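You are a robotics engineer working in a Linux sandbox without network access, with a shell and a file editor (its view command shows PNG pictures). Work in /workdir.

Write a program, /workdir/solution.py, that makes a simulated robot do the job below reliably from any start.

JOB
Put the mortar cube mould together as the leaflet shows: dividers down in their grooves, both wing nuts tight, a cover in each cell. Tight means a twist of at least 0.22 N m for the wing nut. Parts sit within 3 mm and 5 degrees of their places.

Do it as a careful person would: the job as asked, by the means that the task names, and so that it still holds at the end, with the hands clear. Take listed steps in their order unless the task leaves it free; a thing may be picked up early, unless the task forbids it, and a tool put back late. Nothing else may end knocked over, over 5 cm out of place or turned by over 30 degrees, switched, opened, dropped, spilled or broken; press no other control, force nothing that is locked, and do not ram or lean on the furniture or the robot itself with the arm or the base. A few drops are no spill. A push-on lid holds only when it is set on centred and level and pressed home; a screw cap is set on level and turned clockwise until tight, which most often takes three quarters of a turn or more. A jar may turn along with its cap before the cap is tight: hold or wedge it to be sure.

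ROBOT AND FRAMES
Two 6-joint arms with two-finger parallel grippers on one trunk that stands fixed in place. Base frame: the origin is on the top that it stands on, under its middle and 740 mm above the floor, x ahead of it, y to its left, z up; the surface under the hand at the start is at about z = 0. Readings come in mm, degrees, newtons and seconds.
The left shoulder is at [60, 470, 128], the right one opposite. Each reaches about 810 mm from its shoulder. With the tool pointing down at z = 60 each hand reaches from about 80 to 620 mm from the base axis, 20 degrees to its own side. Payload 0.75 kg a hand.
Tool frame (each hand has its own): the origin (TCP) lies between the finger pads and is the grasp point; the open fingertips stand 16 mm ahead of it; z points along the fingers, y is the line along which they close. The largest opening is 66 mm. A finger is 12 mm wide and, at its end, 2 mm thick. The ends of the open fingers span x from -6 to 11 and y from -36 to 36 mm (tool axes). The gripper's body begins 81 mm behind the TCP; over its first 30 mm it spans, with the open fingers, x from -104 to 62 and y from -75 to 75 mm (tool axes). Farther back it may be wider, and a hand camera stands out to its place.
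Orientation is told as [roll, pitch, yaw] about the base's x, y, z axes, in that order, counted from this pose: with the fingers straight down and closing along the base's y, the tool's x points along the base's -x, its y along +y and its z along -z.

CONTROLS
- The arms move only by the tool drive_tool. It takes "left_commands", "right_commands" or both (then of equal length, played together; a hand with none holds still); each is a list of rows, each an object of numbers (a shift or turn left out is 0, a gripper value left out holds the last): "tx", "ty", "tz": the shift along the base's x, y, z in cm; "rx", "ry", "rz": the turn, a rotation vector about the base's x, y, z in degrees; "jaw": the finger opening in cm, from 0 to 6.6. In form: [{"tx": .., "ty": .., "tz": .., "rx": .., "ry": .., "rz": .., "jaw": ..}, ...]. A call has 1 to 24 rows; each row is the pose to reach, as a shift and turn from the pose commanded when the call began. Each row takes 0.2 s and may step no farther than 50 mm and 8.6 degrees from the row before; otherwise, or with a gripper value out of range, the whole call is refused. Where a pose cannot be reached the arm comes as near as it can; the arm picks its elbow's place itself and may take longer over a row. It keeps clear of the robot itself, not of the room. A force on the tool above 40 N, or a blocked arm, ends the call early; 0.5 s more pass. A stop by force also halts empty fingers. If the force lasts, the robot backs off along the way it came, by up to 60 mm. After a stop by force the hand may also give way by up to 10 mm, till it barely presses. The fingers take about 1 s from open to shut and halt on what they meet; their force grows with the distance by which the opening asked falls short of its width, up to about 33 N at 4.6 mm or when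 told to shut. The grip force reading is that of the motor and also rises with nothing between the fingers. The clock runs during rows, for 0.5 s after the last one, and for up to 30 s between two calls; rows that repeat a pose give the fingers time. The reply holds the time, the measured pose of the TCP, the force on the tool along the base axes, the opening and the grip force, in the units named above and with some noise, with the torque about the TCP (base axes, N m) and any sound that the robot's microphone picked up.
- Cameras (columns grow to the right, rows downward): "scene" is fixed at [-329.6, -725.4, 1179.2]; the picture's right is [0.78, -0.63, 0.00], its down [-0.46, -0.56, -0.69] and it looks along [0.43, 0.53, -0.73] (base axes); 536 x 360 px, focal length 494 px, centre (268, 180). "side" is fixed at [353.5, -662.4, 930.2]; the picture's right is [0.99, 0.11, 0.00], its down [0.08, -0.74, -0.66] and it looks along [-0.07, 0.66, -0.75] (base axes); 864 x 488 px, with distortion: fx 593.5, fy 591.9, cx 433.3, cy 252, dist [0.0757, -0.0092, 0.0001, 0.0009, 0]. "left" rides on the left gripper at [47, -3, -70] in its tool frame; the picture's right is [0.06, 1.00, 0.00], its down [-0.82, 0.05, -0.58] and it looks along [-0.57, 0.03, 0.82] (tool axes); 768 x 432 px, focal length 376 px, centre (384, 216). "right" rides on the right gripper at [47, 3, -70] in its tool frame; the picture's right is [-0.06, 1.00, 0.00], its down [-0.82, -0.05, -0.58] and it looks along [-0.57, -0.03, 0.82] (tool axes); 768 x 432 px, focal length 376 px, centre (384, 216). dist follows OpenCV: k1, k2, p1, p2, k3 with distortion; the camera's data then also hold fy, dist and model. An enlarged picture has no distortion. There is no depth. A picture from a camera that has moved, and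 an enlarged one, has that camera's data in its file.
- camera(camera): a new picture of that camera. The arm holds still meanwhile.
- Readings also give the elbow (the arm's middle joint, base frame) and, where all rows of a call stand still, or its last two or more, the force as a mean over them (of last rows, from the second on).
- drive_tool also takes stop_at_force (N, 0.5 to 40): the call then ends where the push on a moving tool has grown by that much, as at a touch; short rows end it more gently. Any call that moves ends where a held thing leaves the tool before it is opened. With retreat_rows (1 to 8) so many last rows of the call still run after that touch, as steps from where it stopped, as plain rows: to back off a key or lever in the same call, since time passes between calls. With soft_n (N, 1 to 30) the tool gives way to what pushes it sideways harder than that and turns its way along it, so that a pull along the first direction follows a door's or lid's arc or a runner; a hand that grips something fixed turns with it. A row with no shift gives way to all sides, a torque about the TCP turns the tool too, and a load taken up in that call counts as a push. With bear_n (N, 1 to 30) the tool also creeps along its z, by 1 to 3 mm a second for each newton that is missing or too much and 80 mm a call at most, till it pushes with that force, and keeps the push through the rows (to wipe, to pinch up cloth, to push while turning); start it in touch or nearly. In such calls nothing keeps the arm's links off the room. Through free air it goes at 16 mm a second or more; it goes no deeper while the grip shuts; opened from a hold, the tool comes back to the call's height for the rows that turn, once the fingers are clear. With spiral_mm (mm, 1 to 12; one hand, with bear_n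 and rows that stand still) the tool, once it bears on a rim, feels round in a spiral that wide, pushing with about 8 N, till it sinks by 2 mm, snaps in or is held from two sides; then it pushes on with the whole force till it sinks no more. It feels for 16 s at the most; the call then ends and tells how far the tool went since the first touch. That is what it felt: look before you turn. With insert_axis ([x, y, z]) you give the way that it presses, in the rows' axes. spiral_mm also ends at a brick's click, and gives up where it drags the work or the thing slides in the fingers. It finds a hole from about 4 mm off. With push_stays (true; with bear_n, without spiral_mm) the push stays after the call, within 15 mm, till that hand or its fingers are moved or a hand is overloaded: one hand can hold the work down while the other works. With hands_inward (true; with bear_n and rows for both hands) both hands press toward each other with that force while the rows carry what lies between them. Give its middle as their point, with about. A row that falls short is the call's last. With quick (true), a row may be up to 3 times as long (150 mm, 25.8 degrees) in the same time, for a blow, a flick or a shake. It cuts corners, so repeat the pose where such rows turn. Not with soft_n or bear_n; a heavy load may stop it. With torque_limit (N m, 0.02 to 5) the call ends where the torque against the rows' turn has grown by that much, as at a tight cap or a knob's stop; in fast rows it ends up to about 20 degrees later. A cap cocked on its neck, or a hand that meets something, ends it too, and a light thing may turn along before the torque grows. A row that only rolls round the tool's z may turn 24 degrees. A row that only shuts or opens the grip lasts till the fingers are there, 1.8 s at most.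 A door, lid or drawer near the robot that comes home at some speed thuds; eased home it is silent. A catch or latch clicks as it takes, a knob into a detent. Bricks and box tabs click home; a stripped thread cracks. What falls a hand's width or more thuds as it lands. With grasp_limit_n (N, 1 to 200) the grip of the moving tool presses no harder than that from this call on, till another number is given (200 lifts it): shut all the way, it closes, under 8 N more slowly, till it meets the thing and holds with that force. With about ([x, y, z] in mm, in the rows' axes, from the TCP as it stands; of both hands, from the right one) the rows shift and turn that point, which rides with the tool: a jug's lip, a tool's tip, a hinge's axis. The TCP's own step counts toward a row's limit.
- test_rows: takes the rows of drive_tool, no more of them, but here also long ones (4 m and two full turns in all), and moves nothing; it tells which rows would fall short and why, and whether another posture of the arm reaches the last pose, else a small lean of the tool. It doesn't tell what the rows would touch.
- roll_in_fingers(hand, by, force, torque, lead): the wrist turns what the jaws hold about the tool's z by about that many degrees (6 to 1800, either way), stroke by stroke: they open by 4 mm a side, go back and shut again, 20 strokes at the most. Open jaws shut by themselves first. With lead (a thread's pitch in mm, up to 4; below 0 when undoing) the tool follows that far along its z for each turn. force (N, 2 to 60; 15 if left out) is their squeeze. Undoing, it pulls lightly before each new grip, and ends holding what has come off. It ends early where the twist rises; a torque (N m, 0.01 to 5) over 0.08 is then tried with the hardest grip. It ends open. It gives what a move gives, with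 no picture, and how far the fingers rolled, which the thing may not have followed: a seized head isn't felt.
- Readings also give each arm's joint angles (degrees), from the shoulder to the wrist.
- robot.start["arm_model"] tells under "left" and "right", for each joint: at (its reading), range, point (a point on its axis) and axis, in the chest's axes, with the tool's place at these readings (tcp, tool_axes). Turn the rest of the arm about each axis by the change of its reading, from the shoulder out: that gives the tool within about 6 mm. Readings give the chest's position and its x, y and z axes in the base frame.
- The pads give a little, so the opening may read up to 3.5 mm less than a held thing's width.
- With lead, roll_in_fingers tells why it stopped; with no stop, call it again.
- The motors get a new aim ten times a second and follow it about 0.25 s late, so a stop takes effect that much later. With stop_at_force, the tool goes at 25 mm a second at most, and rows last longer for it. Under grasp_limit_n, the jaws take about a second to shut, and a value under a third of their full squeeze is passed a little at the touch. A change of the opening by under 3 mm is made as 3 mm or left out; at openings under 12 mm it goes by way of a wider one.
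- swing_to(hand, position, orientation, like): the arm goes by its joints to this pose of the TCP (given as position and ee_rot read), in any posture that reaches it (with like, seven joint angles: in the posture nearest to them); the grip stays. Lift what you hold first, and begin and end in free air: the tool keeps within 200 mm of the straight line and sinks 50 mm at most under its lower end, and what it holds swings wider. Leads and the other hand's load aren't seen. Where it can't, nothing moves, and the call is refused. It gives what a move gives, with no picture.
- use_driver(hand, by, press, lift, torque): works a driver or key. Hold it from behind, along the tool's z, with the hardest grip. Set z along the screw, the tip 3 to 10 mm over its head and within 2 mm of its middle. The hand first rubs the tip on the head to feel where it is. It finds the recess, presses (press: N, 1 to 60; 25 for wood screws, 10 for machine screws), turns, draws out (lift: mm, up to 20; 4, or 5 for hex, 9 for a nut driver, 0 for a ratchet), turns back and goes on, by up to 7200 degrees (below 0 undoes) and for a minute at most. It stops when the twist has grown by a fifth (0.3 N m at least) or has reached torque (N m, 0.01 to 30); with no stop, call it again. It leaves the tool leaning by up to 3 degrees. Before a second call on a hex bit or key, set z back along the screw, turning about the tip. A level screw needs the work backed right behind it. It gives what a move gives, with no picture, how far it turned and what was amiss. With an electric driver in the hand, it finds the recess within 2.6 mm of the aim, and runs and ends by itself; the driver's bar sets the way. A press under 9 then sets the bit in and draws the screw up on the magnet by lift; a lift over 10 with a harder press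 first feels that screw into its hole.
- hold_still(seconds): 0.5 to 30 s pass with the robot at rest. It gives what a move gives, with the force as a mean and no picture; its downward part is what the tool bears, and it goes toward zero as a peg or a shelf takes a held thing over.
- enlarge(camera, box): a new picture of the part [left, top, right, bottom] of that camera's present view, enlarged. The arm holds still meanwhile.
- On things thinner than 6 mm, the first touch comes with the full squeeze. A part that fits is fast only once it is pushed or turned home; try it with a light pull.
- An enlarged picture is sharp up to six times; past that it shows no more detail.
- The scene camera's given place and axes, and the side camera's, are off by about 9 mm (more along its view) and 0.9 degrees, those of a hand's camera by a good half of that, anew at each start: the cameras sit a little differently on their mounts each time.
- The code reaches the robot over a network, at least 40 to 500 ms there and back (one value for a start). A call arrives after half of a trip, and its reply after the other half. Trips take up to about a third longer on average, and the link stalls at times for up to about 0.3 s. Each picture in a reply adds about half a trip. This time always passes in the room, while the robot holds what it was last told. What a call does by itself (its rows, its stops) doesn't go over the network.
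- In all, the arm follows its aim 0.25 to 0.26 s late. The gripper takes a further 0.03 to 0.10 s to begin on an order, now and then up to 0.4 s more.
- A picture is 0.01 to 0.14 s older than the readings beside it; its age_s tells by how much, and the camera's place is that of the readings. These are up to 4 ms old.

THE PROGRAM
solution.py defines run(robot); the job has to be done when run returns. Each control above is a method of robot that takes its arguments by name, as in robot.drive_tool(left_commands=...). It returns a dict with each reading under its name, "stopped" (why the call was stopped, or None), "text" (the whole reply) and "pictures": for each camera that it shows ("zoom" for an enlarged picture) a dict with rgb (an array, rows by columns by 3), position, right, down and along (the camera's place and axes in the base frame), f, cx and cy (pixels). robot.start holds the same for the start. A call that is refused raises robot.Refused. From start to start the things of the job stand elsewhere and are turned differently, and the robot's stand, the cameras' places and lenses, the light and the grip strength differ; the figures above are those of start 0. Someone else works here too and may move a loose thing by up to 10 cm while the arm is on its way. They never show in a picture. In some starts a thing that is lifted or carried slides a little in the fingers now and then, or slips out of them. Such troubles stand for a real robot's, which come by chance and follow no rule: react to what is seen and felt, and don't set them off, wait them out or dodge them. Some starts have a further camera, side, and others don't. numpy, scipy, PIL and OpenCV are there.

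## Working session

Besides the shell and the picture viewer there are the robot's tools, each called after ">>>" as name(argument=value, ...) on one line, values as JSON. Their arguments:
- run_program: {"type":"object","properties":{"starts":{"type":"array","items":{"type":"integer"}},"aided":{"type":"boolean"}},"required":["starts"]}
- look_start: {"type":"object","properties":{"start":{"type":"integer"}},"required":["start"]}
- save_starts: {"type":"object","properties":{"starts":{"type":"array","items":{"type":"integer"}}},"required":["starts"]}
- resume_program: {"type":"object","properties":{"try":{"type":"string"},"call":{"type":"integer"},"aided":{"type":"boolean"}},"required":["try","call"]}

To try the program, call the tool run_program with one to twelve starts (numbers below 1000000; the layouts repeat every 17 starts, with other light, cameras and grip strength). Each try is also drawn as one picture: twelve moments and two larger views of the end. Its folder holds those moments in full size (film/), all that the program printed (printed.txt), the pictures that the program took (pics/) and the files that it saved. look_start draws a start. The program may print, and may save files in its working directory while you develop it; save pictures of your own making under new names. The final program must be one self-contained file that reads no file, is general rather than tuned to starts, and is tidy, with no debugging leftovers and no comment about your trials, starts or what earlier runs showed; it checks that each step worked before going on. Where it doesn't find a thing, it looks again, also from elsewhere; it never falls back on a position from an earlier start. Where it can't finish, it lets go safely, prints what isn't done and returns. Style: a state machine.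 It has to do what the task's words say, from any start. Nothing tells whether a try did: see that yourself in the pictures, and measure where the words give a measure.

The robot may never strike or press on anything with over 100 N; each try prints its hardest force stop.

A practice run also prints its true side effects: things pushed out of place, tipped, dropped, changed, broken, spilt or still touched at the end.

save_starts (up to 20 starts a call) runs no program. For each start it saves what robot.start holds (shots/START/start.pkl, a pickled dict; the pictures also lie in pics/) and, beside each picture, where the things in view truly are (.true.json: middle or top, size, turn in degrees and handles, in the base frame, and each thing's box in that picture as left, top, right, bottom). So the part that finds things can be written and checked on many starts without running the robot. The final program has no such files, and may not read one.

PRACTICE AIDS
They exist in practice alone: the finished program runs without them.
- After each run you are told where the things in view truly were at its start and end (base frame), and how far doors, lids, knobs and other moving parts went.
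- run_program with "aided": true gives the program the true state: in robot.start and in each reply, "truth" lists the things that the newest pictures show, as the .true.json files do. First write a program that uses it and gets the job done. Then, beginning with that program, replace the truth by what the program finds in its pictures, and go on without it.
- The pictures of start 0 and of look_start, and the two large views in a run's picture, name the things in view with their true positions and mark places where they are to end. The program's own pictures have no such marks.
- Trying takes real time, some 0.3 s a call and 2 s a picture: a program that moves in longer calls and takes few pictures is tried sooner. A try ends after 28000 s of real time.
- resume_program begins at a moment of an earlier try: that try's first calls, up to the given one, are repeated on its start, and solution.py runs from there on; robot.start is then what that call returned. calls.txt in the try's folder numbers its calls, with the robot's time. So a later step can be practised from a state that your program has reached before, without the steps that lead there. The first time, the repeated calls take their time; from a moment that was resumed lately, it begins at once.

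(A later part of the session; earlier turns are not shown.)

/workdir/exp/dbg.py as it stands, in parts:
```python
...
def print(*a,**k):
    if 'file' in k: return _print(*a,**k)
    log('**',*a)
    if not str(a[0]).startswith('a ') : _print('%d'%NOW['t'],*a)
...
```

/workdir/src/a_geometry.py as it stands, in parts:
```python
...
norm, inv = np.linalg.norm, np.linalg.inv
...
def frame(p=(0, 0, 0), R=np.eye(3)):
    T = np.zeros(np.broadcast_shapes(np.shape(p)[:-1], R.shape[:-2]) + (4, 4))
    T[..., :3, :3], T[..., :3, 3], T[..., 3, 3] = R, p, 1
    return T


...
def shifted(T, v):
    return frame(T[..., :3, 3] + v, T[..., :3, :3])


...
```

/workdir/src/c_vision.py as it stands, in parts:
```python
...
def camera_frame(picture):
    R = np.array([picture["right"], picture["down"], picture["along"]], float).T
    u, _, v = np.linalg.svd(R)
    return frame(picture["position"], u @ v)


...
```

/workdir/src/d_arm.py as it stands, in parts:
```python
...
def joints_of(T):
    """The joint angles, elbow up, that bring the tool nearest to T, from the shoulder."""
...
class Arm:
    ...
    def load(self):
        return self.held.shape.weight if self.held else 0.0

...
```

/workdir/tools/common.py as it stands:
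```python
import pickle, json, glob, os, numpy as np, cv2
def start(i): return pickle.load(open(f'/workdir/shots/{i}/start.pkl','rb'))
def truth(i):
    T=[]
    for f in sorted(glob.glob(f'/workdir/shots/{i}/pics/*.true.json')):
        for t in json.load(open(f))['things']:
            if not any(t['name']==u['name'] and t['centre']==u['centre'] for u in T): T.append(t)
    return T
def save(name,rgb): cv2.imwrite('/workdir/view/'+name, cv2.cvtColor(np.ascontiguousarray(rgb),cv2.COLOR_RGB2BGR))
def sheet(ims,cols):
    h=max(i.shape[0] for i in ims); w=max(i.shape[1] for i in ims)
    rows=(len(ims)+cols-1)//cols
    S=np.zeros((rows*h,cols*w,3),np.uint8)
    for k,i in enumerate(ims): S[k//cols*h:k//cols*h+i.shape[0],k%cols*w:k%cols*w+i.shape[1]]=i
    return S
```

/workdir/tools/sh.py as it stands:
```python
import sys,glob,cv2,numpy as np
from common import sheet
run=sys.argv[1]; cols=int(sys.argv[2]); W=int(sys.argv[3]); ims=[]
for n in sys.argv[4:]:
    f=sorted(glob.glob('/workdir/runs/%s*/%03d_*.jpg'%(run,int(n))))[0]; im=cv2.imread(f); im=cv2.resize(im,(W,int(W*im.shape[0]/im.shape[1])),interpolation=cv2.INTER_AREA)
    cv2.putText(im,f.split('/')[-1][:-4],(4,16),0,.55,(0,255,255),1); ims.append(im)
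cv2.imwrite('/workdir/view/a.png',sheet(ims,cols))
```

View /workdir/runs/029_start52/film.png

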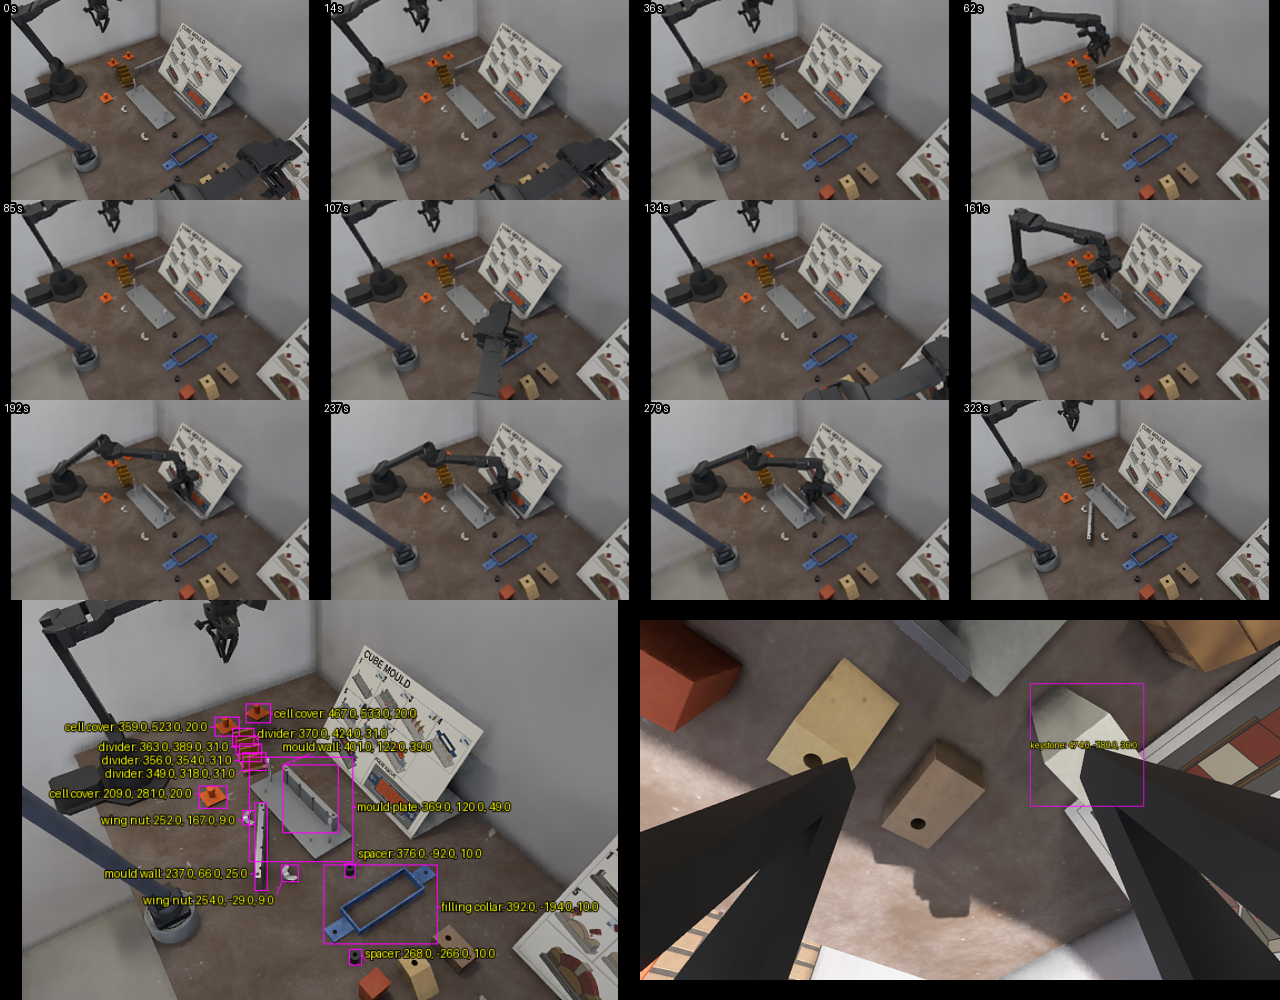

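```bash
cd /workdir/runs && sed -n '120,150p' 029_start52/calls.txt | cut -c1-260; ls 029_start52 | head -80 | tr '\n' ' '; grep -n "discover" 029_start52/log.txt | cut -c200-600
```

```text
120 193.0 s drive_tool
121 193.2 s camera
122 195.3 s drive_tool
123 197.0 s drive_tool
124 198.5 s drive_tool
125 200.3 s drive_tool
126 201.8 s drive_tool
127 203.5 s drive_tool
128 204.7 s hold_still
129 207.3 s drive_tool
130 208.5 s hold_still
131 208.8 s test_rows
132 209.0 s test_rows
133 210.5 s drive_tool
134 210.7 s camera
135 213.4 s drive_tool
136 215.0 s drive_tool
137 216.5 s drive_tool
138 218.3 s drive_tool
139 219.8 s drive_tool
140 221.2 s drive_tool
141 222.4 s hold_still
142 224.9 s drive_tool
143 225.1 s camera
144 225.7 s test_rows
145 227.1 s drive_tool
146 228.3 s hold_still
147 230.1 s drive_tool
148 230.3 s camera
149 230.8 s test_rows
150 232.4 s drive_tool
001_far.jpg 002_calibrate.jpg 003_calibrate.jpg 004_calibrate.jpg 005_calibrate.jpg 006_calibrate.jpg 007_calibrate.jpg 008_calibrate.jpg 009_calibrate.jpg 010_calibrate.jpg 011_calibrate.jpg 012_calibrate.jpg 013_calibrate.jpg 014_calibrate.jpg 015_reach.jpg 016_carry.jpg 017_carry.jpg 018_carry.jpg 019_insert.jpg 020_insert.jpg 021_insert.jpg 022_insert.jpg 023_release.jpg 024_release.jpg 025_reach.jpg 026_reach.jpg 027_reach.jpg 028_carry.jpg 029_carry.jpg 030_carry.jpg 031_carry.jpg 032_carry.jpg 033_carry.jpg 034_carry.jpg 035_carry.jpg 036_carry.jpg 037_carry.jpg 038_carry.jpg 039_carry.jpg 040_carry.jpg 041_carry.jpg 042_carry.jpg 043_carry.jpg 044_insert.jpg 045_insert.jpg 046_insert.jpg 047_insert.jpg 048_release.jpg calls.txt film film.png log.txt pics printed.txt solution.py 519 346 0]'), ('wall', '[499 -18 0]'), ('wing nut', '[234 152 9]'), ('wing nut', '[235 -43 9]'), ('spacer', '[367 -105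 0]'), ('spacer', '[262 -275 0]')] missing [] [531 84]
```

```bash
cd /workdir/tools && cat dev.py | head -30; cat > t19.py <<'EOF'
from dev import *
import json
P='/workdir/runs/029_start52/pics/'
m=None
for f in sorted(glob.glob(P+'*left.json'))[-32:-10]:
    j=json.load(open(f)); C=camera_frame(j)
    M=frame([47,-3,-70],np.array([[0.06,1,0],[-.82,.05,-.58],[-.57,.03,.82]]).T); u,_,vv=np.linalg.svd(M[:3,:3]); M[:3,:3]=u@vv
    T=C@inv(M); q=joints_of(shifted(T,-np.array([60,470,128.]))); print(f[-14:],T[:3,3].round(),q.round(1))
EOF
python t19.py
```

```text
import sys,time; sys.path.insert(0,'/workdir/tools')
from common import *
for f in sorted(glob.glob('/workdir/src/*.py')): exec(compile(open(f).read(),f,'exec'))
exec(open('/workdir/exp/hooks.py').read())
class Rb:
    def __init__(s,i): s.start=start(i); s.start['truth']=truth(i)
    def hold_still(s,**k): return s.start
    def camera(s,**k): return s.start
/044_left.json [309. 415. 234.] [-14.6  -8.1 100.    2.9 106.   -0.3]
/048_left.json [270.  73. 156.] [-63.2  17.1  80.9   2.3  80.1 -82.6]
/053_left.json [435. 323. 157.] [ -22.     8.4   93.     1.4   76.9 -147.7]
/058_left.json [415. 201. 143.] [-38.3  16.5  84.2   2.7  77.1  81.8]
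/062_left.json [439. 469. 142.] [ -1.3   4.3 101.4   2.4  71.8 143. ]
/102_left.json [524. 372.  87.] [-14.   19.2  92.3   5.9  57.2 -20.3]
/110_left.json [533. 371.  73.] [-13.9  21.5  91.6   6.   55.  -20. ]
/115_left.json [401. 117.  80.] [-44.8  23.7  86.2  -3.5  60.3  42.8]
/120_left.json [399. 119.  75.] [-44.3  24.   86.7  -4.7  60.6  43.6]
/126_left.json [401. 119.  55.] [-43.9  25.5  88.5  -5.5  56.9  44.9]
/132_left.json [399. 128.  94.] [-43.   21.7  86.7  -6.2  62.9  45.6]
/137_left.json [512.   9.  83.] [-39.7  50.3  43.1 -21.3  65.1  53.2]
/144_left.json [507.  15.  72.] [-39.6  49.2  47.  -21.6  63.6  54.2]
/158_left.json [509.  15.  73.] [-39.4  49.   47.4 -21.9  63.   54.6]
/169_left.json [512. -10.  64.] [-41.1  55.4  36.9 -20.9  65.7  51.2]
/174_left.json [507.  -6.  64.] [-41.2  55.4  36.3 -20.3  68.2  50.5]
/179_left.json [500.  -1.  61.] [-41.2  56.9  33.2 -19.7  73.2  49.9]
/185_left.json [499.   2.  47.] [-41.3  58.4  32.6 -19.1  74.1  49.4]
/190_left.json [493.   6.  39.] [-41.3  60.   30.6 -19.   77.3  48.7]
/196_left.json [485.  12.  38.] [-41.3  59.9  30.5 -18.8  80.5  48.2]
/201_left.json [481.  16.  38.] [-41.4  61.4  27.3 -18.3  84.3  47.5]
/206_left.json [476.  21.  44.] [-41.3  61.   26.8 -18.4  87.1  47. ]
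```

```bash
cd /workdir/tools && python sh.py 029_start52 3 600 26 28 29 33 37 40
```

```text
(no output)
```

View /workdir/view/a.png

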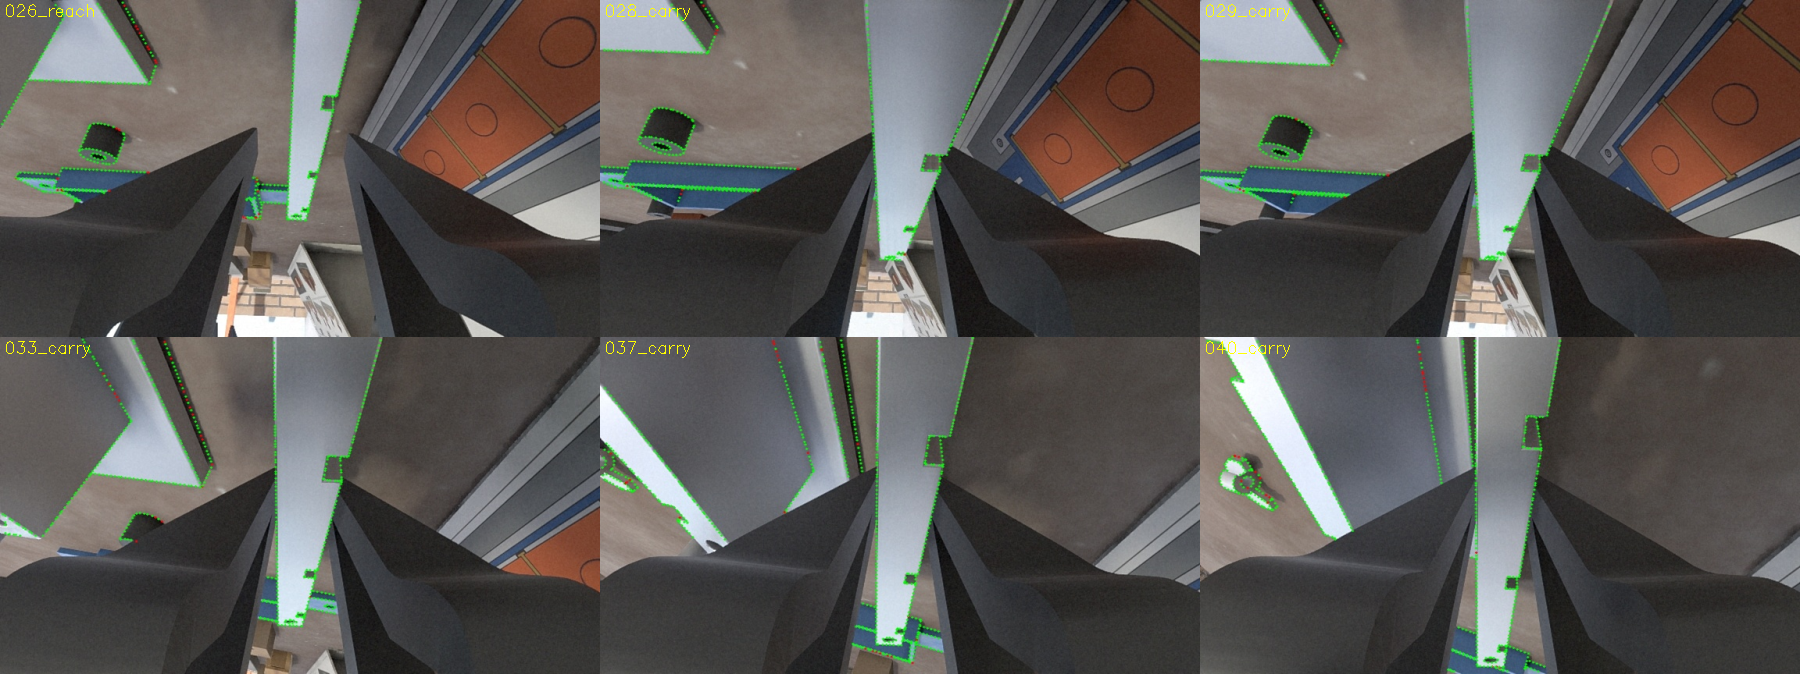

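```bash
cd /workdir/runs && grep -v "text \[" 029_start55/log.txt | awk '$2>385 && $2<447' | cut -c1-230; echo; grep -v "text \[" 029_start53/log.txt | awk '($2>555 && $2<600) || ($2>700 && $2<765)' | cut -c1-230
```

```text
 254  390.4   look#66 x1 l hand [0.0 -0.1 -0.2 -0.0 0.0 0.1] sup [0.85 3031.43] 0.5s | divider [0.1 -0.1 0.2 -0.1 -0.1 0.4] sup [0.82 330.38] gap 5.6 truth [358.0, 208.0, 94.0] yaw -94.0 tilt 1 (me [374 198 95] -94)
 255  392.5   entry [0.7 3.0 52.0 0.5 -0.2 -0.1]
 257  397.1   lower False [0.8 -5.4 30.7 -0.5 -0.3 -0.2] F [-5.1 -0.2 12.3]
 261  401.3   look#68 x3 l hand [0.5 -0.1 -0.3 -0.2 -0.2 -0.1] sup [0.80 3053.03] 1.5s | divider [-1.9 -2.3 -1.6 2.7 1.9 0.7] sup [0.54 328.72] gap 5.6 truth [361.0, 207.0, 97.0] yaw -95.0 tilt 33 (me [369 199 93] -94)
 262  405.1   entry [-0.9 1.0 52.2 0.3 0.0 -0.0]
 264  409.4   lower False [-0.2 -1.7 30.9 -0.1 -0.2 0.3] F [-0.3 0.7 11.7]
 269  415.1   look#70 x3 l hand [-0.4 -0.1 0.0 0.0 0.0 -0.0] sup [0.79 3164.99] 1.3s | divider [2.6 -1.1 -1.1 6.1 -3.0 0.3] sup [0.48 323.25] gap 5.6 truth [368.0, 207.0, 99.0] yaw -95.0 tilt 41 (me [371 197 92] -95)
 270  418.8   entry [0.8 1.0 51.7 0.1 -0.2 0.1]
 272  423.1   lower False [0.7 -1.0 34.3 0.1 -0.1 -0.1] F [0.0 1.1 14.3]
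 277  428.7   look#72 x3 l hand [-0.2 0.3 -0.1 -0.1 -0.0 0.0] sup [0.79 3210.51] 1.6s | divider [0.0 0.0 -0.0 -0.0 0.0 -0.0] sup [0.36 325.32] gap 5.6 truth [371.0, 207.0, 100.0] yaw -96.0 tilt 42 (me [373 198 94] -95)
 277  428.7    LOST divider [373 198 69] [0.36 325.32]
 277  428.7 ** insert: the divider is not seen in the hand
 277  428.7 RECOVER
 279  433.3 CARRY
 280  433.3   look#73 x2 l hand [0.2 -0.3 -0.1 -0.0 0.1 -0.0] sup [0.82 1004.53] 0.5s | divider [-0.0 -1.4 0.5 4.0 0.1 1.2] sup [0.69 88.28] gap 5.6 truth [371.0, 207.0, 107.0] yaw -96.0 tilt 42 (me [370 198 102] -94)
 281  433.3   plan divider left at [372 198 77] -> SPOT [190 250 0] tilt 19/23 cost 7.2 early 0 0.8s
 284  440.0   look#75 x3 l hand [-1.4 0.8 0.3 0.2 0.6 0.4] sup [0.85 1427.00] 0.9s | divider [1.2 29.2 8.2 33.8 -1.0 -1.6] sup [0.75 337.65] gap 5.6 truth [191.0, 267.0, 45.0] yaw -62.0 tilt 37 (me [205 258 45] -62)
 284  440.0 ** carry: the divider has slid in the fingers
 284  440.0 RECOVER
 286  444.2 CARRY
 287  444.2   look#76 x1 l hand [0.3 -0.1 -0.1 0.1 -0.1 0.0] sup [0.90 454.14] 0.2s | divider [-0.3 -0.0 -1.5 0.5 0.1 -0.5] sup [0.86 124.80] gap 5.6 truth [189.0, 269.0, 51.0] yaw -63.0 tilt 37 (me [204 260 49] -63)
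 287  444.2 ** carry: no way is found to take a divider to its place
 287  444.2 RECOVER

 304  556.1   look#81 x1 l hand [0.1 0.6 0.4 0.1 -0.2 0.1] sup [0.83 1029.58] 0.2s | divider [-0.1 -0.0 -0.7 -0.2 -0.1 0.1] sup [0.77 133.04] gap 19.5 truth [231.0, 402.0, 31.0] yaw -71.0 tilt 0 (me [222 392 30] 109)
 304  556.1 GRASP
 310  568.3 CARRY
 311  568.3   look#82 x1 l hand [0.3 -0.1 -0.2 -0.1 0.0 0.0] sup [0.87 780.07] 0.2s | divider [-0.1 -1.8 -4.4 -0.1 0.3 -0.0] sup [0.80 123.72] gap 5.5 truth [231.0, 401.0, 55.0] yaw -70.0 tilt 1 (me [224 393 49] 109)
 312  568.3   plan divider left at [224 393 24] -> seat [331 -53 14] tilt 20/20 cost 1.2 early 0 0.0s
 317  582.5   look#84 x3 l hand [0.1 0.2 0.7 -0.1 -0.0 -0.2] sup [0.79 4383.16] 2.1s | divider [-0.4 3.5 6.1 -0.1 0.3 0.6] sup [0.68 308.57] gap 5.5 truth [345.0, -41.0, 109.0] yaw 89.0 tilt 1 (me [335 -52 109] -91)
 317  582.5 ** carry: the divider has slid in the fingers
 317  582.5 RECOVER
 319  588.6 CARRY
 320  588.6   look#85 x2 l hand [-0.0 -0.5 -0.4 0.1 -0.0 -0.0] sup [0.80 2829.07] 0.9s | divider [0.1 -4.1 -6.6 -5.8 0.2 -0.7] sup [0.80 124.03] gap 5.5 truth [344.0, -41.0, 114.0] yaw 89.0 tilt 1 (me [332 -52 107] -92)
 321  588.6   plan divider left at [330 -52 82] -> seat [331 -53 14] tilt 20/26 cost 2.6 early 0 0.0s
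 324  593.1   look#87 x3 l hand [-0.2 -0.1 0.2 0.0 0.0 -0.0] sup [0.79 4228.43] 1.6s | divider [2.0 1.5 0.6 2.4 -2.3 0.2] sup [0.67 294.35] gap 5.5 truth [343.0, -44.0, 104.0] yaw 88.0 tilt 6 (me [332 -56 98] -92)
 324  593.1 INSERT
 383  705.0 CARRY
 384  705.0   look#104 x1 r hand [0.0 0.0 0.0 -0.0 0.0 0.0] sup [0.96 363.95] 0.1s | collar [0.1 0.1 -1.2 0.7 -0.0 -0.1] sup [0.96 363.95] gap 3.6 truth [460.0, -160.0, 36.0] yaw 0.0 tilt 0 (me [452 -169 35] 0)
 385  705.0   plan collar right at [452 -169 25] -> seat [334 31 64] tilt 1/1 cost 1.2 early 0 0.0s
 389  713.8   look#106 x1 r hand [-2.3 -1.8 -0.7 0.4 1.0 -0.1] sup [0.84 4239.53] 0.7s | collar [-1.4 -0.4 -3.0 -0.7 -0.0 -0.0] sup [0.90 1001.71] gap 3.6 truth [342.0, 41.0, 115.0] yaw -92.0 tilt 2 (me [332 29 116] -92)
 389  713.8 INSERT
 394  720.5   look#108 x1 r hand [-0.0 -0.2 -0.1 0.0 0.1 0.1] sup [0.84 4274.96] 0.6s | collar [-0.0 0.1 0.0 0.3 -0.1 0.0] sup [0.89 919.02] gap 3.6 truth [344.0, 41.0, 106.0] yaw -92.0 tilt 1 (me [333 30 106] -92)
 395  723.3   entry [-2.7 -0.3 43.8 0.3 1.1 0.1]
 397  728.4   lower False [0.6 -0.2 15.3 0.2 -0.0 -0.1] F [12.2 22.2 5.2]
 399  732.9 STOP drive_tool stopped in row 4 (right hand): the force on the tool passed its limit at 40 N (the readings are from after the stop); the commanded pose is now the measured one
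 399  732.9 ** insert: the right hand was stopped: stopped in row 4 (right hand): the force on the tool passed its limit at 40 N (the readings are from after the stop); the commanded pose is now the measured one
 399  732.9 RECOVER
 402  737.6 CARRY
 403  737.6   look#109 x1 r hand [0.0 0.3 -0.3 0.1 -0.1 0.1] sup [0.88 1089.61] 0.3s | collar [2.5 0.2 -0.6 0.5 -4.9 0.0] sup [0.96 390.20] gap 3.6 truth [344.0, 43.0, 108.0] yaw -92.0 tilt 6 (me [333 30 109] -92)
 404  737.6   plan collar right at [333 29 99] -> seat [334 31 64] tilt 1/5 cost 0.8 early 0 0.0s
 405  740.5 STOP drive_tool stopped in row 4 (right hand): the force on the tool passed its limit at 40 N (the readings are from after the stop); the commanded pose is now the measured one
 405  740.5 ** carry: the right hand was stopped: stopped in row 4 (right hand): the force on the tool passed its limit at 40 N (the readings are from after the stop); the commanded pose is now the measured one
 405  740.5 RECOVER
 408  745.4 CARRY
 409  745.4   look#110 x1 r hand [1.0 1.1 -1.0 -0.1 0.0 0.5] sup [0.88 1021.85] 0.3s | collar [-2.9 0.1 0.0 0.5 6.7 -0.2] sup [0.94 398.28] gap 3.6 truth [342.0, 44.0, 110.0] yaw -92.0 tilt 1 (me [333 32 110] -93)
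 410  745.4   plan collar right at [333 32 100] -> SPOT [450 -170 0] tilt 2/2 cost 6.3 early 0 0.2s
 414  754.5   look#112 x1 r hand [0.8 0.8 2.6 0.8 -0.5 -0.6] sup [0.86 2474.80] 0.3s | collar [-1.0 -0.2 0.1 -0.6 -0.1 0.1] sup [0.93 1159.59] gap 3.6 truth [458.0, -160.0, 20.0] yaw 1.0 tilt 3 (me [449 -170 19] 1)
 414  754.5 INSERT
 417  757.5   look#114 x1 r hand [-0.7 0.4 0.8 0.3 -0.0 -0.1] sup [0.87 2528.20] 0.3s | collar [0.2 0.0 -0.0 0.0 0.0 0.0] sup [0.94 1190.99] gap 3.6 truth [460.0, -159.0, 22.0] yaw 0.0 tilt 1 (me [451 -169 20] -0)
 418  760.2   entry [0.8 0.2 8.0 0.4 -0.1 -0.0]
 421  762.5   look#116 x1 r hand [-0.6 0.2 0.5 0.1 -0.0 0.1] sup [0.87 2504.29] 0.3s | collar [-0.2 0.1 0.3 0.3 0.1 0.1] sup [0.94 1178.24] gap 3.6 truth [459.0, -162.0, 10.0] yaw 0.0 tilt 0 (me [451 -171 8] 0)
 421  762.5   lower True [1.1 -1.2 -2.2 0.3 -0.3 0.1] F [3.6 1.5 5.5]
 421  762.5 RELEASE
```

```bash
cd /workdir/runs && grep -v "text \[" 029_start53/log.txt | awk '($2>1845 && $2<1935)' | cut -c1-230; grep -l Planner ../tools/*.py; grep roll 029_start54/log.txt | cut -c1-100 | tail -22
```

```text
 920 1856.2   look#210 x3 l hand [0.1 1.1 0.1 -0.1 -0.4 -0.0] sup [0.74 4243.99] 1.9s | cover [0.6 -0.0 -7.8 -0.6 -2.0 2.5] sup [0.61 683.64] gap 18.3 truth [345.0, 97.0, 107.0] yaw 92.0 tilt 2 (me [335 87 107] -88)
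 920 1856.2 INSERT
 925 1864.3   look#212 x3 l hand [-0.1 -0.3 0.2 -0.1 0.1 -0.0] sup [0.73 4442.02] 2.0s | cover [-0.1 -0.0 0.0 -0.2 0.2 -0.3] sup [0.59 684.28] gap 18.3 truth [344.0, 96.0, 109.0] yaw 89.0 tilt 0 (me [334 86 109] -92)
 926 1868.6   entry [1.2 -0.8 26.7 -0.1 -0.2 -0.0]
 930 1873.8   look#214 x3 l hand [0.0 -0.0 0.4 0.0 -0.1 0.0] sup [0.71 4173.55] 2.1s | cover [-0.0 0.0 0.0 -0.0 -0.0 -0.0] sup [0.28 405.59] gap 18.3 truth [344.0, 96.0, 78.0] yaw 89.0 tilt 0 (me [334 85 78] -91)
 930 1873.8    LOST cover [334 85 58] [0.28 405.59]
 930 1873.8 ** insert: the cover is not seen in the hand
 930 1873.8 RECOVER
 932 1881.4 CARRY
 933 1881.4   look#215 x3 l hand [0.0 -0.2 -0.4 -0.1 0.1 -0.1] sup [0.69 1930.71] 1.0s | cover [-0.0 -0.1 0.1 1.1 -0.5 0.3] sup [0.56 262.65] gap 18.3 truth [343.0, 95.0, 114.0] yaw 89.0 tilt 0 (me [333 85 114] -91)
 934 1881.4   plan cover left at [333 85 94] -> seat [334 86 58] tilt 0/1 cost 0.6 early 0 0.0s
 937 1888.4   look#217 x3 l hand [-0.0 -0.1 0.2 -0.2 -0.2 0.1] sup [0.77 3654.60] 1.6s | cover [0.0 -0.2 -0.1 -1.5 0.5 -0.2] sup [0.62 685.37] gap 18.3 truth [344.0, 95.0, 116.0] yaw 178.0 tilt 2 (me [334 85 116] -2)
 937 1888.4 INSERT
 941 1894.6   look#219 x3 l hand [-0.4 0.0 -0.4 0.0 0.2 0.0] sup [0.75 3843.00] 1.6s | cover [0.0 -0.0 -0.0 -0.3 -0.0 0.1] sup [0.61 683.87] gap 18.3 truth [344.0, 96.0, 109.0] yaw 179.0 tilt 0 (me [334 86 110] -1)
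 942 1898.8   entry [1.6 -0.3 27.9 -0.1 -0.2 0.1]
 946 1904.1   look#221 x3 l hand [-0.1 0.2 0.1 -0.0 0.2 -0.1] sup [0.74 3979.76] 1.9s | cover [0.0 -0.0 0.0 0.0 0.0 -0.0] sup [0.37 400.86] gap 18.3 truth [344.0, 96.0, 78.0] yaw 179.0 tilt 0 (me [334 85 78] -1)
 946 1904.1    LOST cover [334 85 58] [0.37 400.86]
 946 1904.1 ** insert: the cover is not seen in the hand
 946 1904.1 RECOVER
 948 1911.7 CARRY
 949 1911.7   look#222 x3 l hand [-0.1 -0.4 0.1 -0.1 0.2 -0.0] sup [0.72 1266.62] 0.8s | cover [-0.2 -0.0 -0.0 0.4 0.2 -0.1] sup [0.52 267.84] gap 18.3 truth [344.0, 96.0, 112.0] yaw 179.0 tilt 0 (me [334 85 113] -1)
 950 1911.7   plan cover left at [334 85 93] -> seat [334 86 58] tilt 1/0 cost 0.6 early 0 0.0s
 953 1918.5   look#224 x3 l hand [0.1 0.5 -0.2 0.4 0.0 0.1] sup [0.76 4262.67] 1.7s | cover [-0.2 0.0 -0.2 0.5 0.6 0.4] sup [0.67 684.56] gap 18.3 truth [342.0, 97.0, 114.0] yaw -91.0 tilt 1 (me [332 86 114] 89)
 953 1918.5 INSERT
 958 1926.3   look#226 x3 l hand [0.0 0.2 -0.3 -0.1 -0.1 -0.1] sup [0.75 4308.07] 1.9s | cover [-0.0 0.1 0.2 0.0 -0.1 -0.1] sup [0.66 683.97] gap 18.3 truth [344.0, 97.0, 109.0] yaw -91.0 tilt 1 (me [334 86 109] 89)
 959 1930.7   entry [-1.1 1.0 27.7 0.1 0.1 0.1]
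../tools/t8.py
 484  808.1   roll r tilt 0 -120->99 of 100 twist 0.04 turned 359 False
 493  830.0   roll r tilt 0 -118->102 of 102 twist 0.06 turned 538 False
 503  853.4   roll r tilt 0 -110->109 of 110 twist 0.07 turned 718 False
 513  876.9   roll r tilt 0 -106->113 of 114 twist 0.07 turned 897 False
 522  898.9   roll r tilt 0 -100->120 of 120 twist 0.05 turned 1076 False
 532  922.2   roll r tilt 0 -98->121 of 122 twist 0.08 turned 1256 False
 542  945.6   roll r tilt 0 -92->128 of 128 twist 0.04 turned 1435 False
 551  968.9   roll r tilt 0 -86->89 of 90 twist 0.05 turned 1614 False
 560  994.4   roll l tilt 0 8->162 of 162 twist 0.03 turned 0 False
 569 1016.1   roll l tilt 0 -52->161 of 162 twist 0.06 turned 114 False
 579 1039.4   roll l tilt 0 -52->161 of 162 twist 0.08 turned 287 False
 589 1062.3   roll l tilt 0 -54->161 of 162 twist 0.08 turned 460 False
 599 1085.6   roll l tilt 0 -52->161 of 162 twist 0.09 turned 635 False
 609 1109.1   roll l tilt 0 -48->161 of 162 twist 0.07 turned 808 False
 619 1132.5   roll l tilt 0 -50->161 of 162 twist 0.09 turned 977 False
 628 1154.0   roll l tilt 0 -52->161 of 162 twist 0.05 turned 1148 False
 638 1177.4   roll l tilt 0 -53->162 of 162 twist 0.08 turned 1322 False
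 647 1199.4   roll l tilt 0 -48->161 of 162 twist 0.12 turned 1495 False
 656 1221.6   roll l tilt 0 -50->161 of 162 twist 0.07 turned 1665 False
 677 1255.0   roll l tilt 0 -48->70 of 162 twist 0.53 turned 1836 True
 693 1294.1   roll r tilt 0 -128->75 of 92 twist 1.10 turned 1750 True
 710 1325.7   roll l tilt 0 -138->-104 of 70 twist 0.73 turned 1913 True
```

```bash
cd /workdir/tools && python sh.py 029_start53 2 900 211 212 213 214
```

```text
(no output)
```

View /workdir/view/a.png

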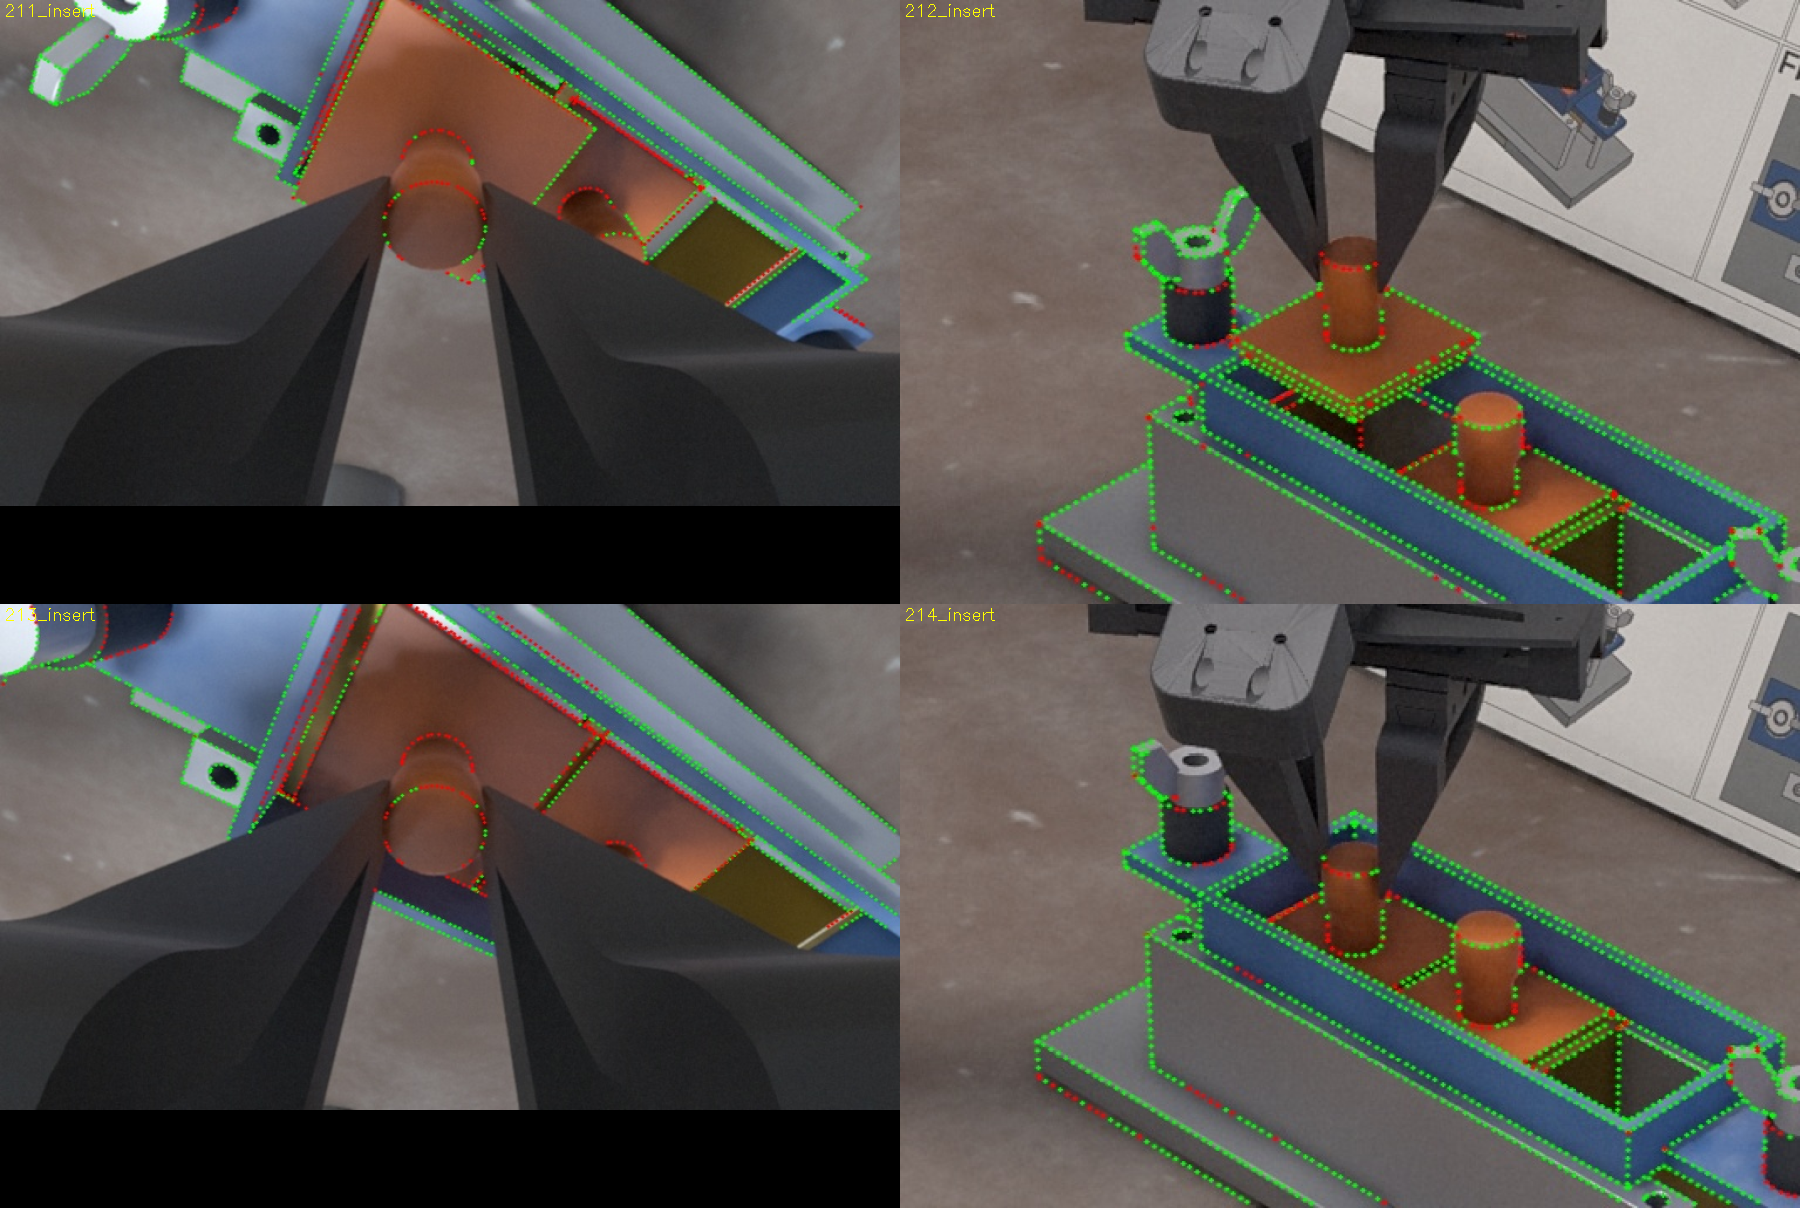

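```bash
cd /workdir/runs && for r in 029_start53 029_start54 029_start55; do grep -E "plan |entry|lower|takes" $r/log.txt | awk '/plan/{p=$4" "$5; next} /entry/{e=$0; sub(/.*entry/,"",e); next} /lower/{l=$0; sub(/.*lower/,"",l); print p, e, l}' | cut -c1-150; echo; done
```

```text
wall left  [1.5 0.9 13.4 0.0 -0.3 0.1]  True [-0.1 -0.3 0.2 0.2 -0.1 0.1] F [5.2 -8.4 15.0]
wall right  [-0.9 -0.6 9.6 -0.1 0.1 -0.1]  True [-1.2 -0.3 0.2 -0.5 0.5 -0.3] F [12.1 7.2 14.6]
wall right  [0.3 -0.4 15.2 0.1 0.1 -0.0]  True [-1.0 0.9 -0.2 -0.2 0.1 -0.1] F [9.5 12.6 11.5]
divider left  [0.2 -1.2 52.7 -0.1 0.2 -0.0]  False [-2.0 -1.2 50.6 -0.6 0.6 -0.0] F [7.6 -9.4 19.4]
divider left  [-1.3 -0.3 51.8 -0.3 0.2 -0.0]  False [-2.3 0.3 49.9 -0.4 0.7 -0.1] F [6.7 -8.9 19.1]
divider left  [0.8 -1.4 49.5 0.3 0.0 0.1]  True [0.1 -1.5 -0.5 0.1 -0.2 0.1] F [5.9 -8.1 14.5]
divider left  [2.5 -0.5 52.8 0.4 -0.3 -0.1]  False [2.8 -1.0 50.5 0.2 -0.7 -0.1] F [8.1 -15.1 20.1]
divider left  [0.8 -0.1 51.8 0.1 -0.1 0.2]  True [0.4 0.3 -0.6 -0.3 0.3 -0.6] F [6.5 -9.4 14.1]
divider left  [0.0 -0.5 52.5 -0.1 -0.1 -0.0]  True [-0.7 0.3 -0.3 0.8 -0.5 -0.0] F [6.8 -5.6 18.9]
divider left  [-0.1 -0.0 49.6 -0.0 0.4 -0.0]  True [0.3 -0.3 -5.7 -0.4 -0.3 -0.2] F [0.8 -6.7 5.5]
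collar right  [-2.0 -0.1 6.5 0.0 0.5 0.0]  True [1.4 -0.0 -2.4 0.3 -0.3 0.0] F [2.5 1.5 10.1]
collar right  [-2.7 -0.3 43.8 0.3 1.1 0.1]  False [0.6 -0.2 15.3 0.2 -0.0 -0.1] F [12.2 22.2 5.2]
collar right  [0.8 0.2 8.0 0.4 -0.1 -0.0]  True [1.1 -1.2 -2.2 0.3 -0.3 0.1] F [3.6 1.5 5.5]
collar right  [-0.7 0.7 48.5 0.5 0.8 0.1]  False [-1.0 0.6 5.8 0.3 0.6 0.0] F [3.2 5.6 13.2]
collar right  [0.0 -0.2 32.3 -0.2 -0.1 -0.1]  True [-0.7 0.2 0.6 0.1 0.1 -0.1] F [7.4 13.8 17.1]
spacer left  [1.2 -0.3 29.9 -0.2 -0.2 0.0]  False [0.6 -0.6 12.4 -0.8 -0.4 -0.2] F [2.4 -2.2 23.9]
spacer left  [0.1 -0.3 28.5 0.1 -0.1 -0.0]  True [-0.3 -0.8 -1.1 -0.9 0.6 0.1] F [7.3 -5.3 13.7]
spacer right  [-1.1 -0.8 27.6 -0.1 0.2 0.0]  True [0.1 0.5 -1.3 -0.2 -0.0 -0.2] F [7.4 9.3 7.4]
wing nut  [0.3 0.6 3.7 -0.1 -0.2 0.0]  True [0.1 0.3 -0.2 -0.1 -0.1 -0.3] F [-0.2 5.7 12.2]
wing nut  [1.0 1.1 3.3 -0.2 -0.1 0.2]  True [0.2 0.2 -0.3 -0.4 0.3 0.3] F [1.5 3.6 9.4]
cover left  [-0.1 -0.2 28.0 -0.1 0.0 -0.1]  True [-0.9 -0.8 -0.1 1.2 -0.1 -0.3] F [4.2 -6.4 13.8]
cover left  [-1.1 1.0 27.7 0.1 0.1 0.1]  True [-0.2 -0.5 -0.0 -1.1 -0.4 -0.9] F [6.9 -9.5 16.6]
cover left  [-1.6 0.2 26.4 -0.3 0.3 0.1]  True [1.1 0.5 -0.1 0.8 0.8 -0.6] F [6.5 -10.0 14.7]

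wall left  [0.3 -1.0 15.1 0.1 -0.2 -0.1]  True [0.4 0.6 0.3 -0.0 0.2 -0.0] F [6.5 -8.5 14.3]
wall right  [2.2 -0.9 16.9 -0.1 -0.4 -0.2]  True [0.5 -0.9 -0.2 -0.7 -0.2 0.2] F [7.1 12.8 13.4]
divider left  [0.9 0.8 49.6 0.1 0.0 -0.1]  True [-0.1 0.4 -0.9 -0.4 -0.0 -0.0] F [2.7 -2.9 12.9]
divider left  [-0.0 0.2 50.2 0.1 -0.1 -0.1]  True [-0.9 0.3 -0.6 0.1 0.7 -0.4] F [3.3 -4.2 11.7]
divider left  [-0.1 0.5 51.6 0.1 -0.1 0.0]  True [-0.0 -0.2 -0.7 -1.1 0.2 -0.4] F [0.7 1.3 9.1]
divider left  [0.7 0.6 51.6 0.2 -0.1 -0.2]  True [-0.5 -1.5 0.1 -1.1 -0.0 0.7] F [-1.1 3.7 5.5]
collar right  [-0.9 -0.8 33.0 -0.1 0.3 -0.0]  True [0.8 -0.7 0.2 -0.5 0.0 -0.0] F [4.4 8.1 13.7]
spacer left  [-1.3 0.2 27.8 -0.0 0.5 -0.0]  False [0.7 0.5 11.9 -0.0 -0.8 0.1] F [1.0 3.1 25.7]
spacer left  [0.0 -0.1 27.9 -0.1 0.1 0.2]  True [0.4 0.2 -0.3 0.4 -0.7 -0.2] F [2.1 0.2 11.4]
spacer right  [0.8 -0.5 28.1 0.0 -0.3 0.2]  True [-0.4 0.8 0.5 0.5 -1.3 -0.3] F [-0.8 -3.6 8.1]
wing nut  [-0.5 -0.9 4.9 -0.1 0.4 0.1]  True [-0.0 0.0 -0.1 -0.3 -0.2 -0.0] F [2.8 -0.1 8.3]
wing nut  [0.2 0.2 2.6 -0.0 -0.0 0.2]  True [-0.1 0.7 -0.3 0.9 -0.1 -0.6] F [-13.5 6.1 12.7]
cover left  [-0.4 1.1 26.0 0.3 0.4 -0.3]  True [1.0 -1.4 -0.3 -0.3 1.0 0.5] F [0.4 0.8 7.7]
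cover left  [-1.2 -0.6 28.0 -0.1 0.3 0.1]  True [-0.2 1.1 0.4 1.0 1.2 0.2] F [2.2 -4.0 12.9]
cover left  [-0.6 -0.7 28.0 -0.0 0.1 0.2]  True [-0.9 0.2 -0.2 0.8 -0.2 -0.1] F [5.3 -5.8 12.6]

wall left  [1.4 -0.2 14.0 -0.1 -0.0 0.2]  True [-0.3 0.9 0.5 -0.1 0.1 0.1] F [1.2 1.9 12.8]
wall right  [1.3 -0.6 12.8 -0.1 -0.1 0.1]  True [-0.2 -0.2 0.2 -0.3 -0.2 -0.2] F [-1.3 -2.8 2.5]
divider left  [0.3 -0.1 51.8 -0.1 0.0 -0.2]  True [0.6 0.1 -0.6 -0.8 0.1 0.4] F [4.7 -3.9 17.0]
divider left  [-0.6 0.9 51.8 -0.0 0.0 0.1]  True [0.8 -0.2 -0.5 -0.9 -0.2 0.0] F [4.2 -4.6 16.0]
divider left  [0.7 3.0 52.0 0.5 -0.2 -0.1]  False [0.8 -5.4 30.7 -0.5 -0.3 -0.2] F [-5.1 -0.2 12.3]
divider left  [-0.9 1.0 52.2 0.3 0.0 -0.0]  False [-0.2 -1.7 30.9 -0.1 -0.2 0.3] F [-0.3 0.7 11.7]
divider left  [0.8 1.0 51.7 0.1 -0.2 0.1]  False [0.7 -1.0 34.3 0.1 -0.1 -0.1] F [0.0 1.1 14.3]
```

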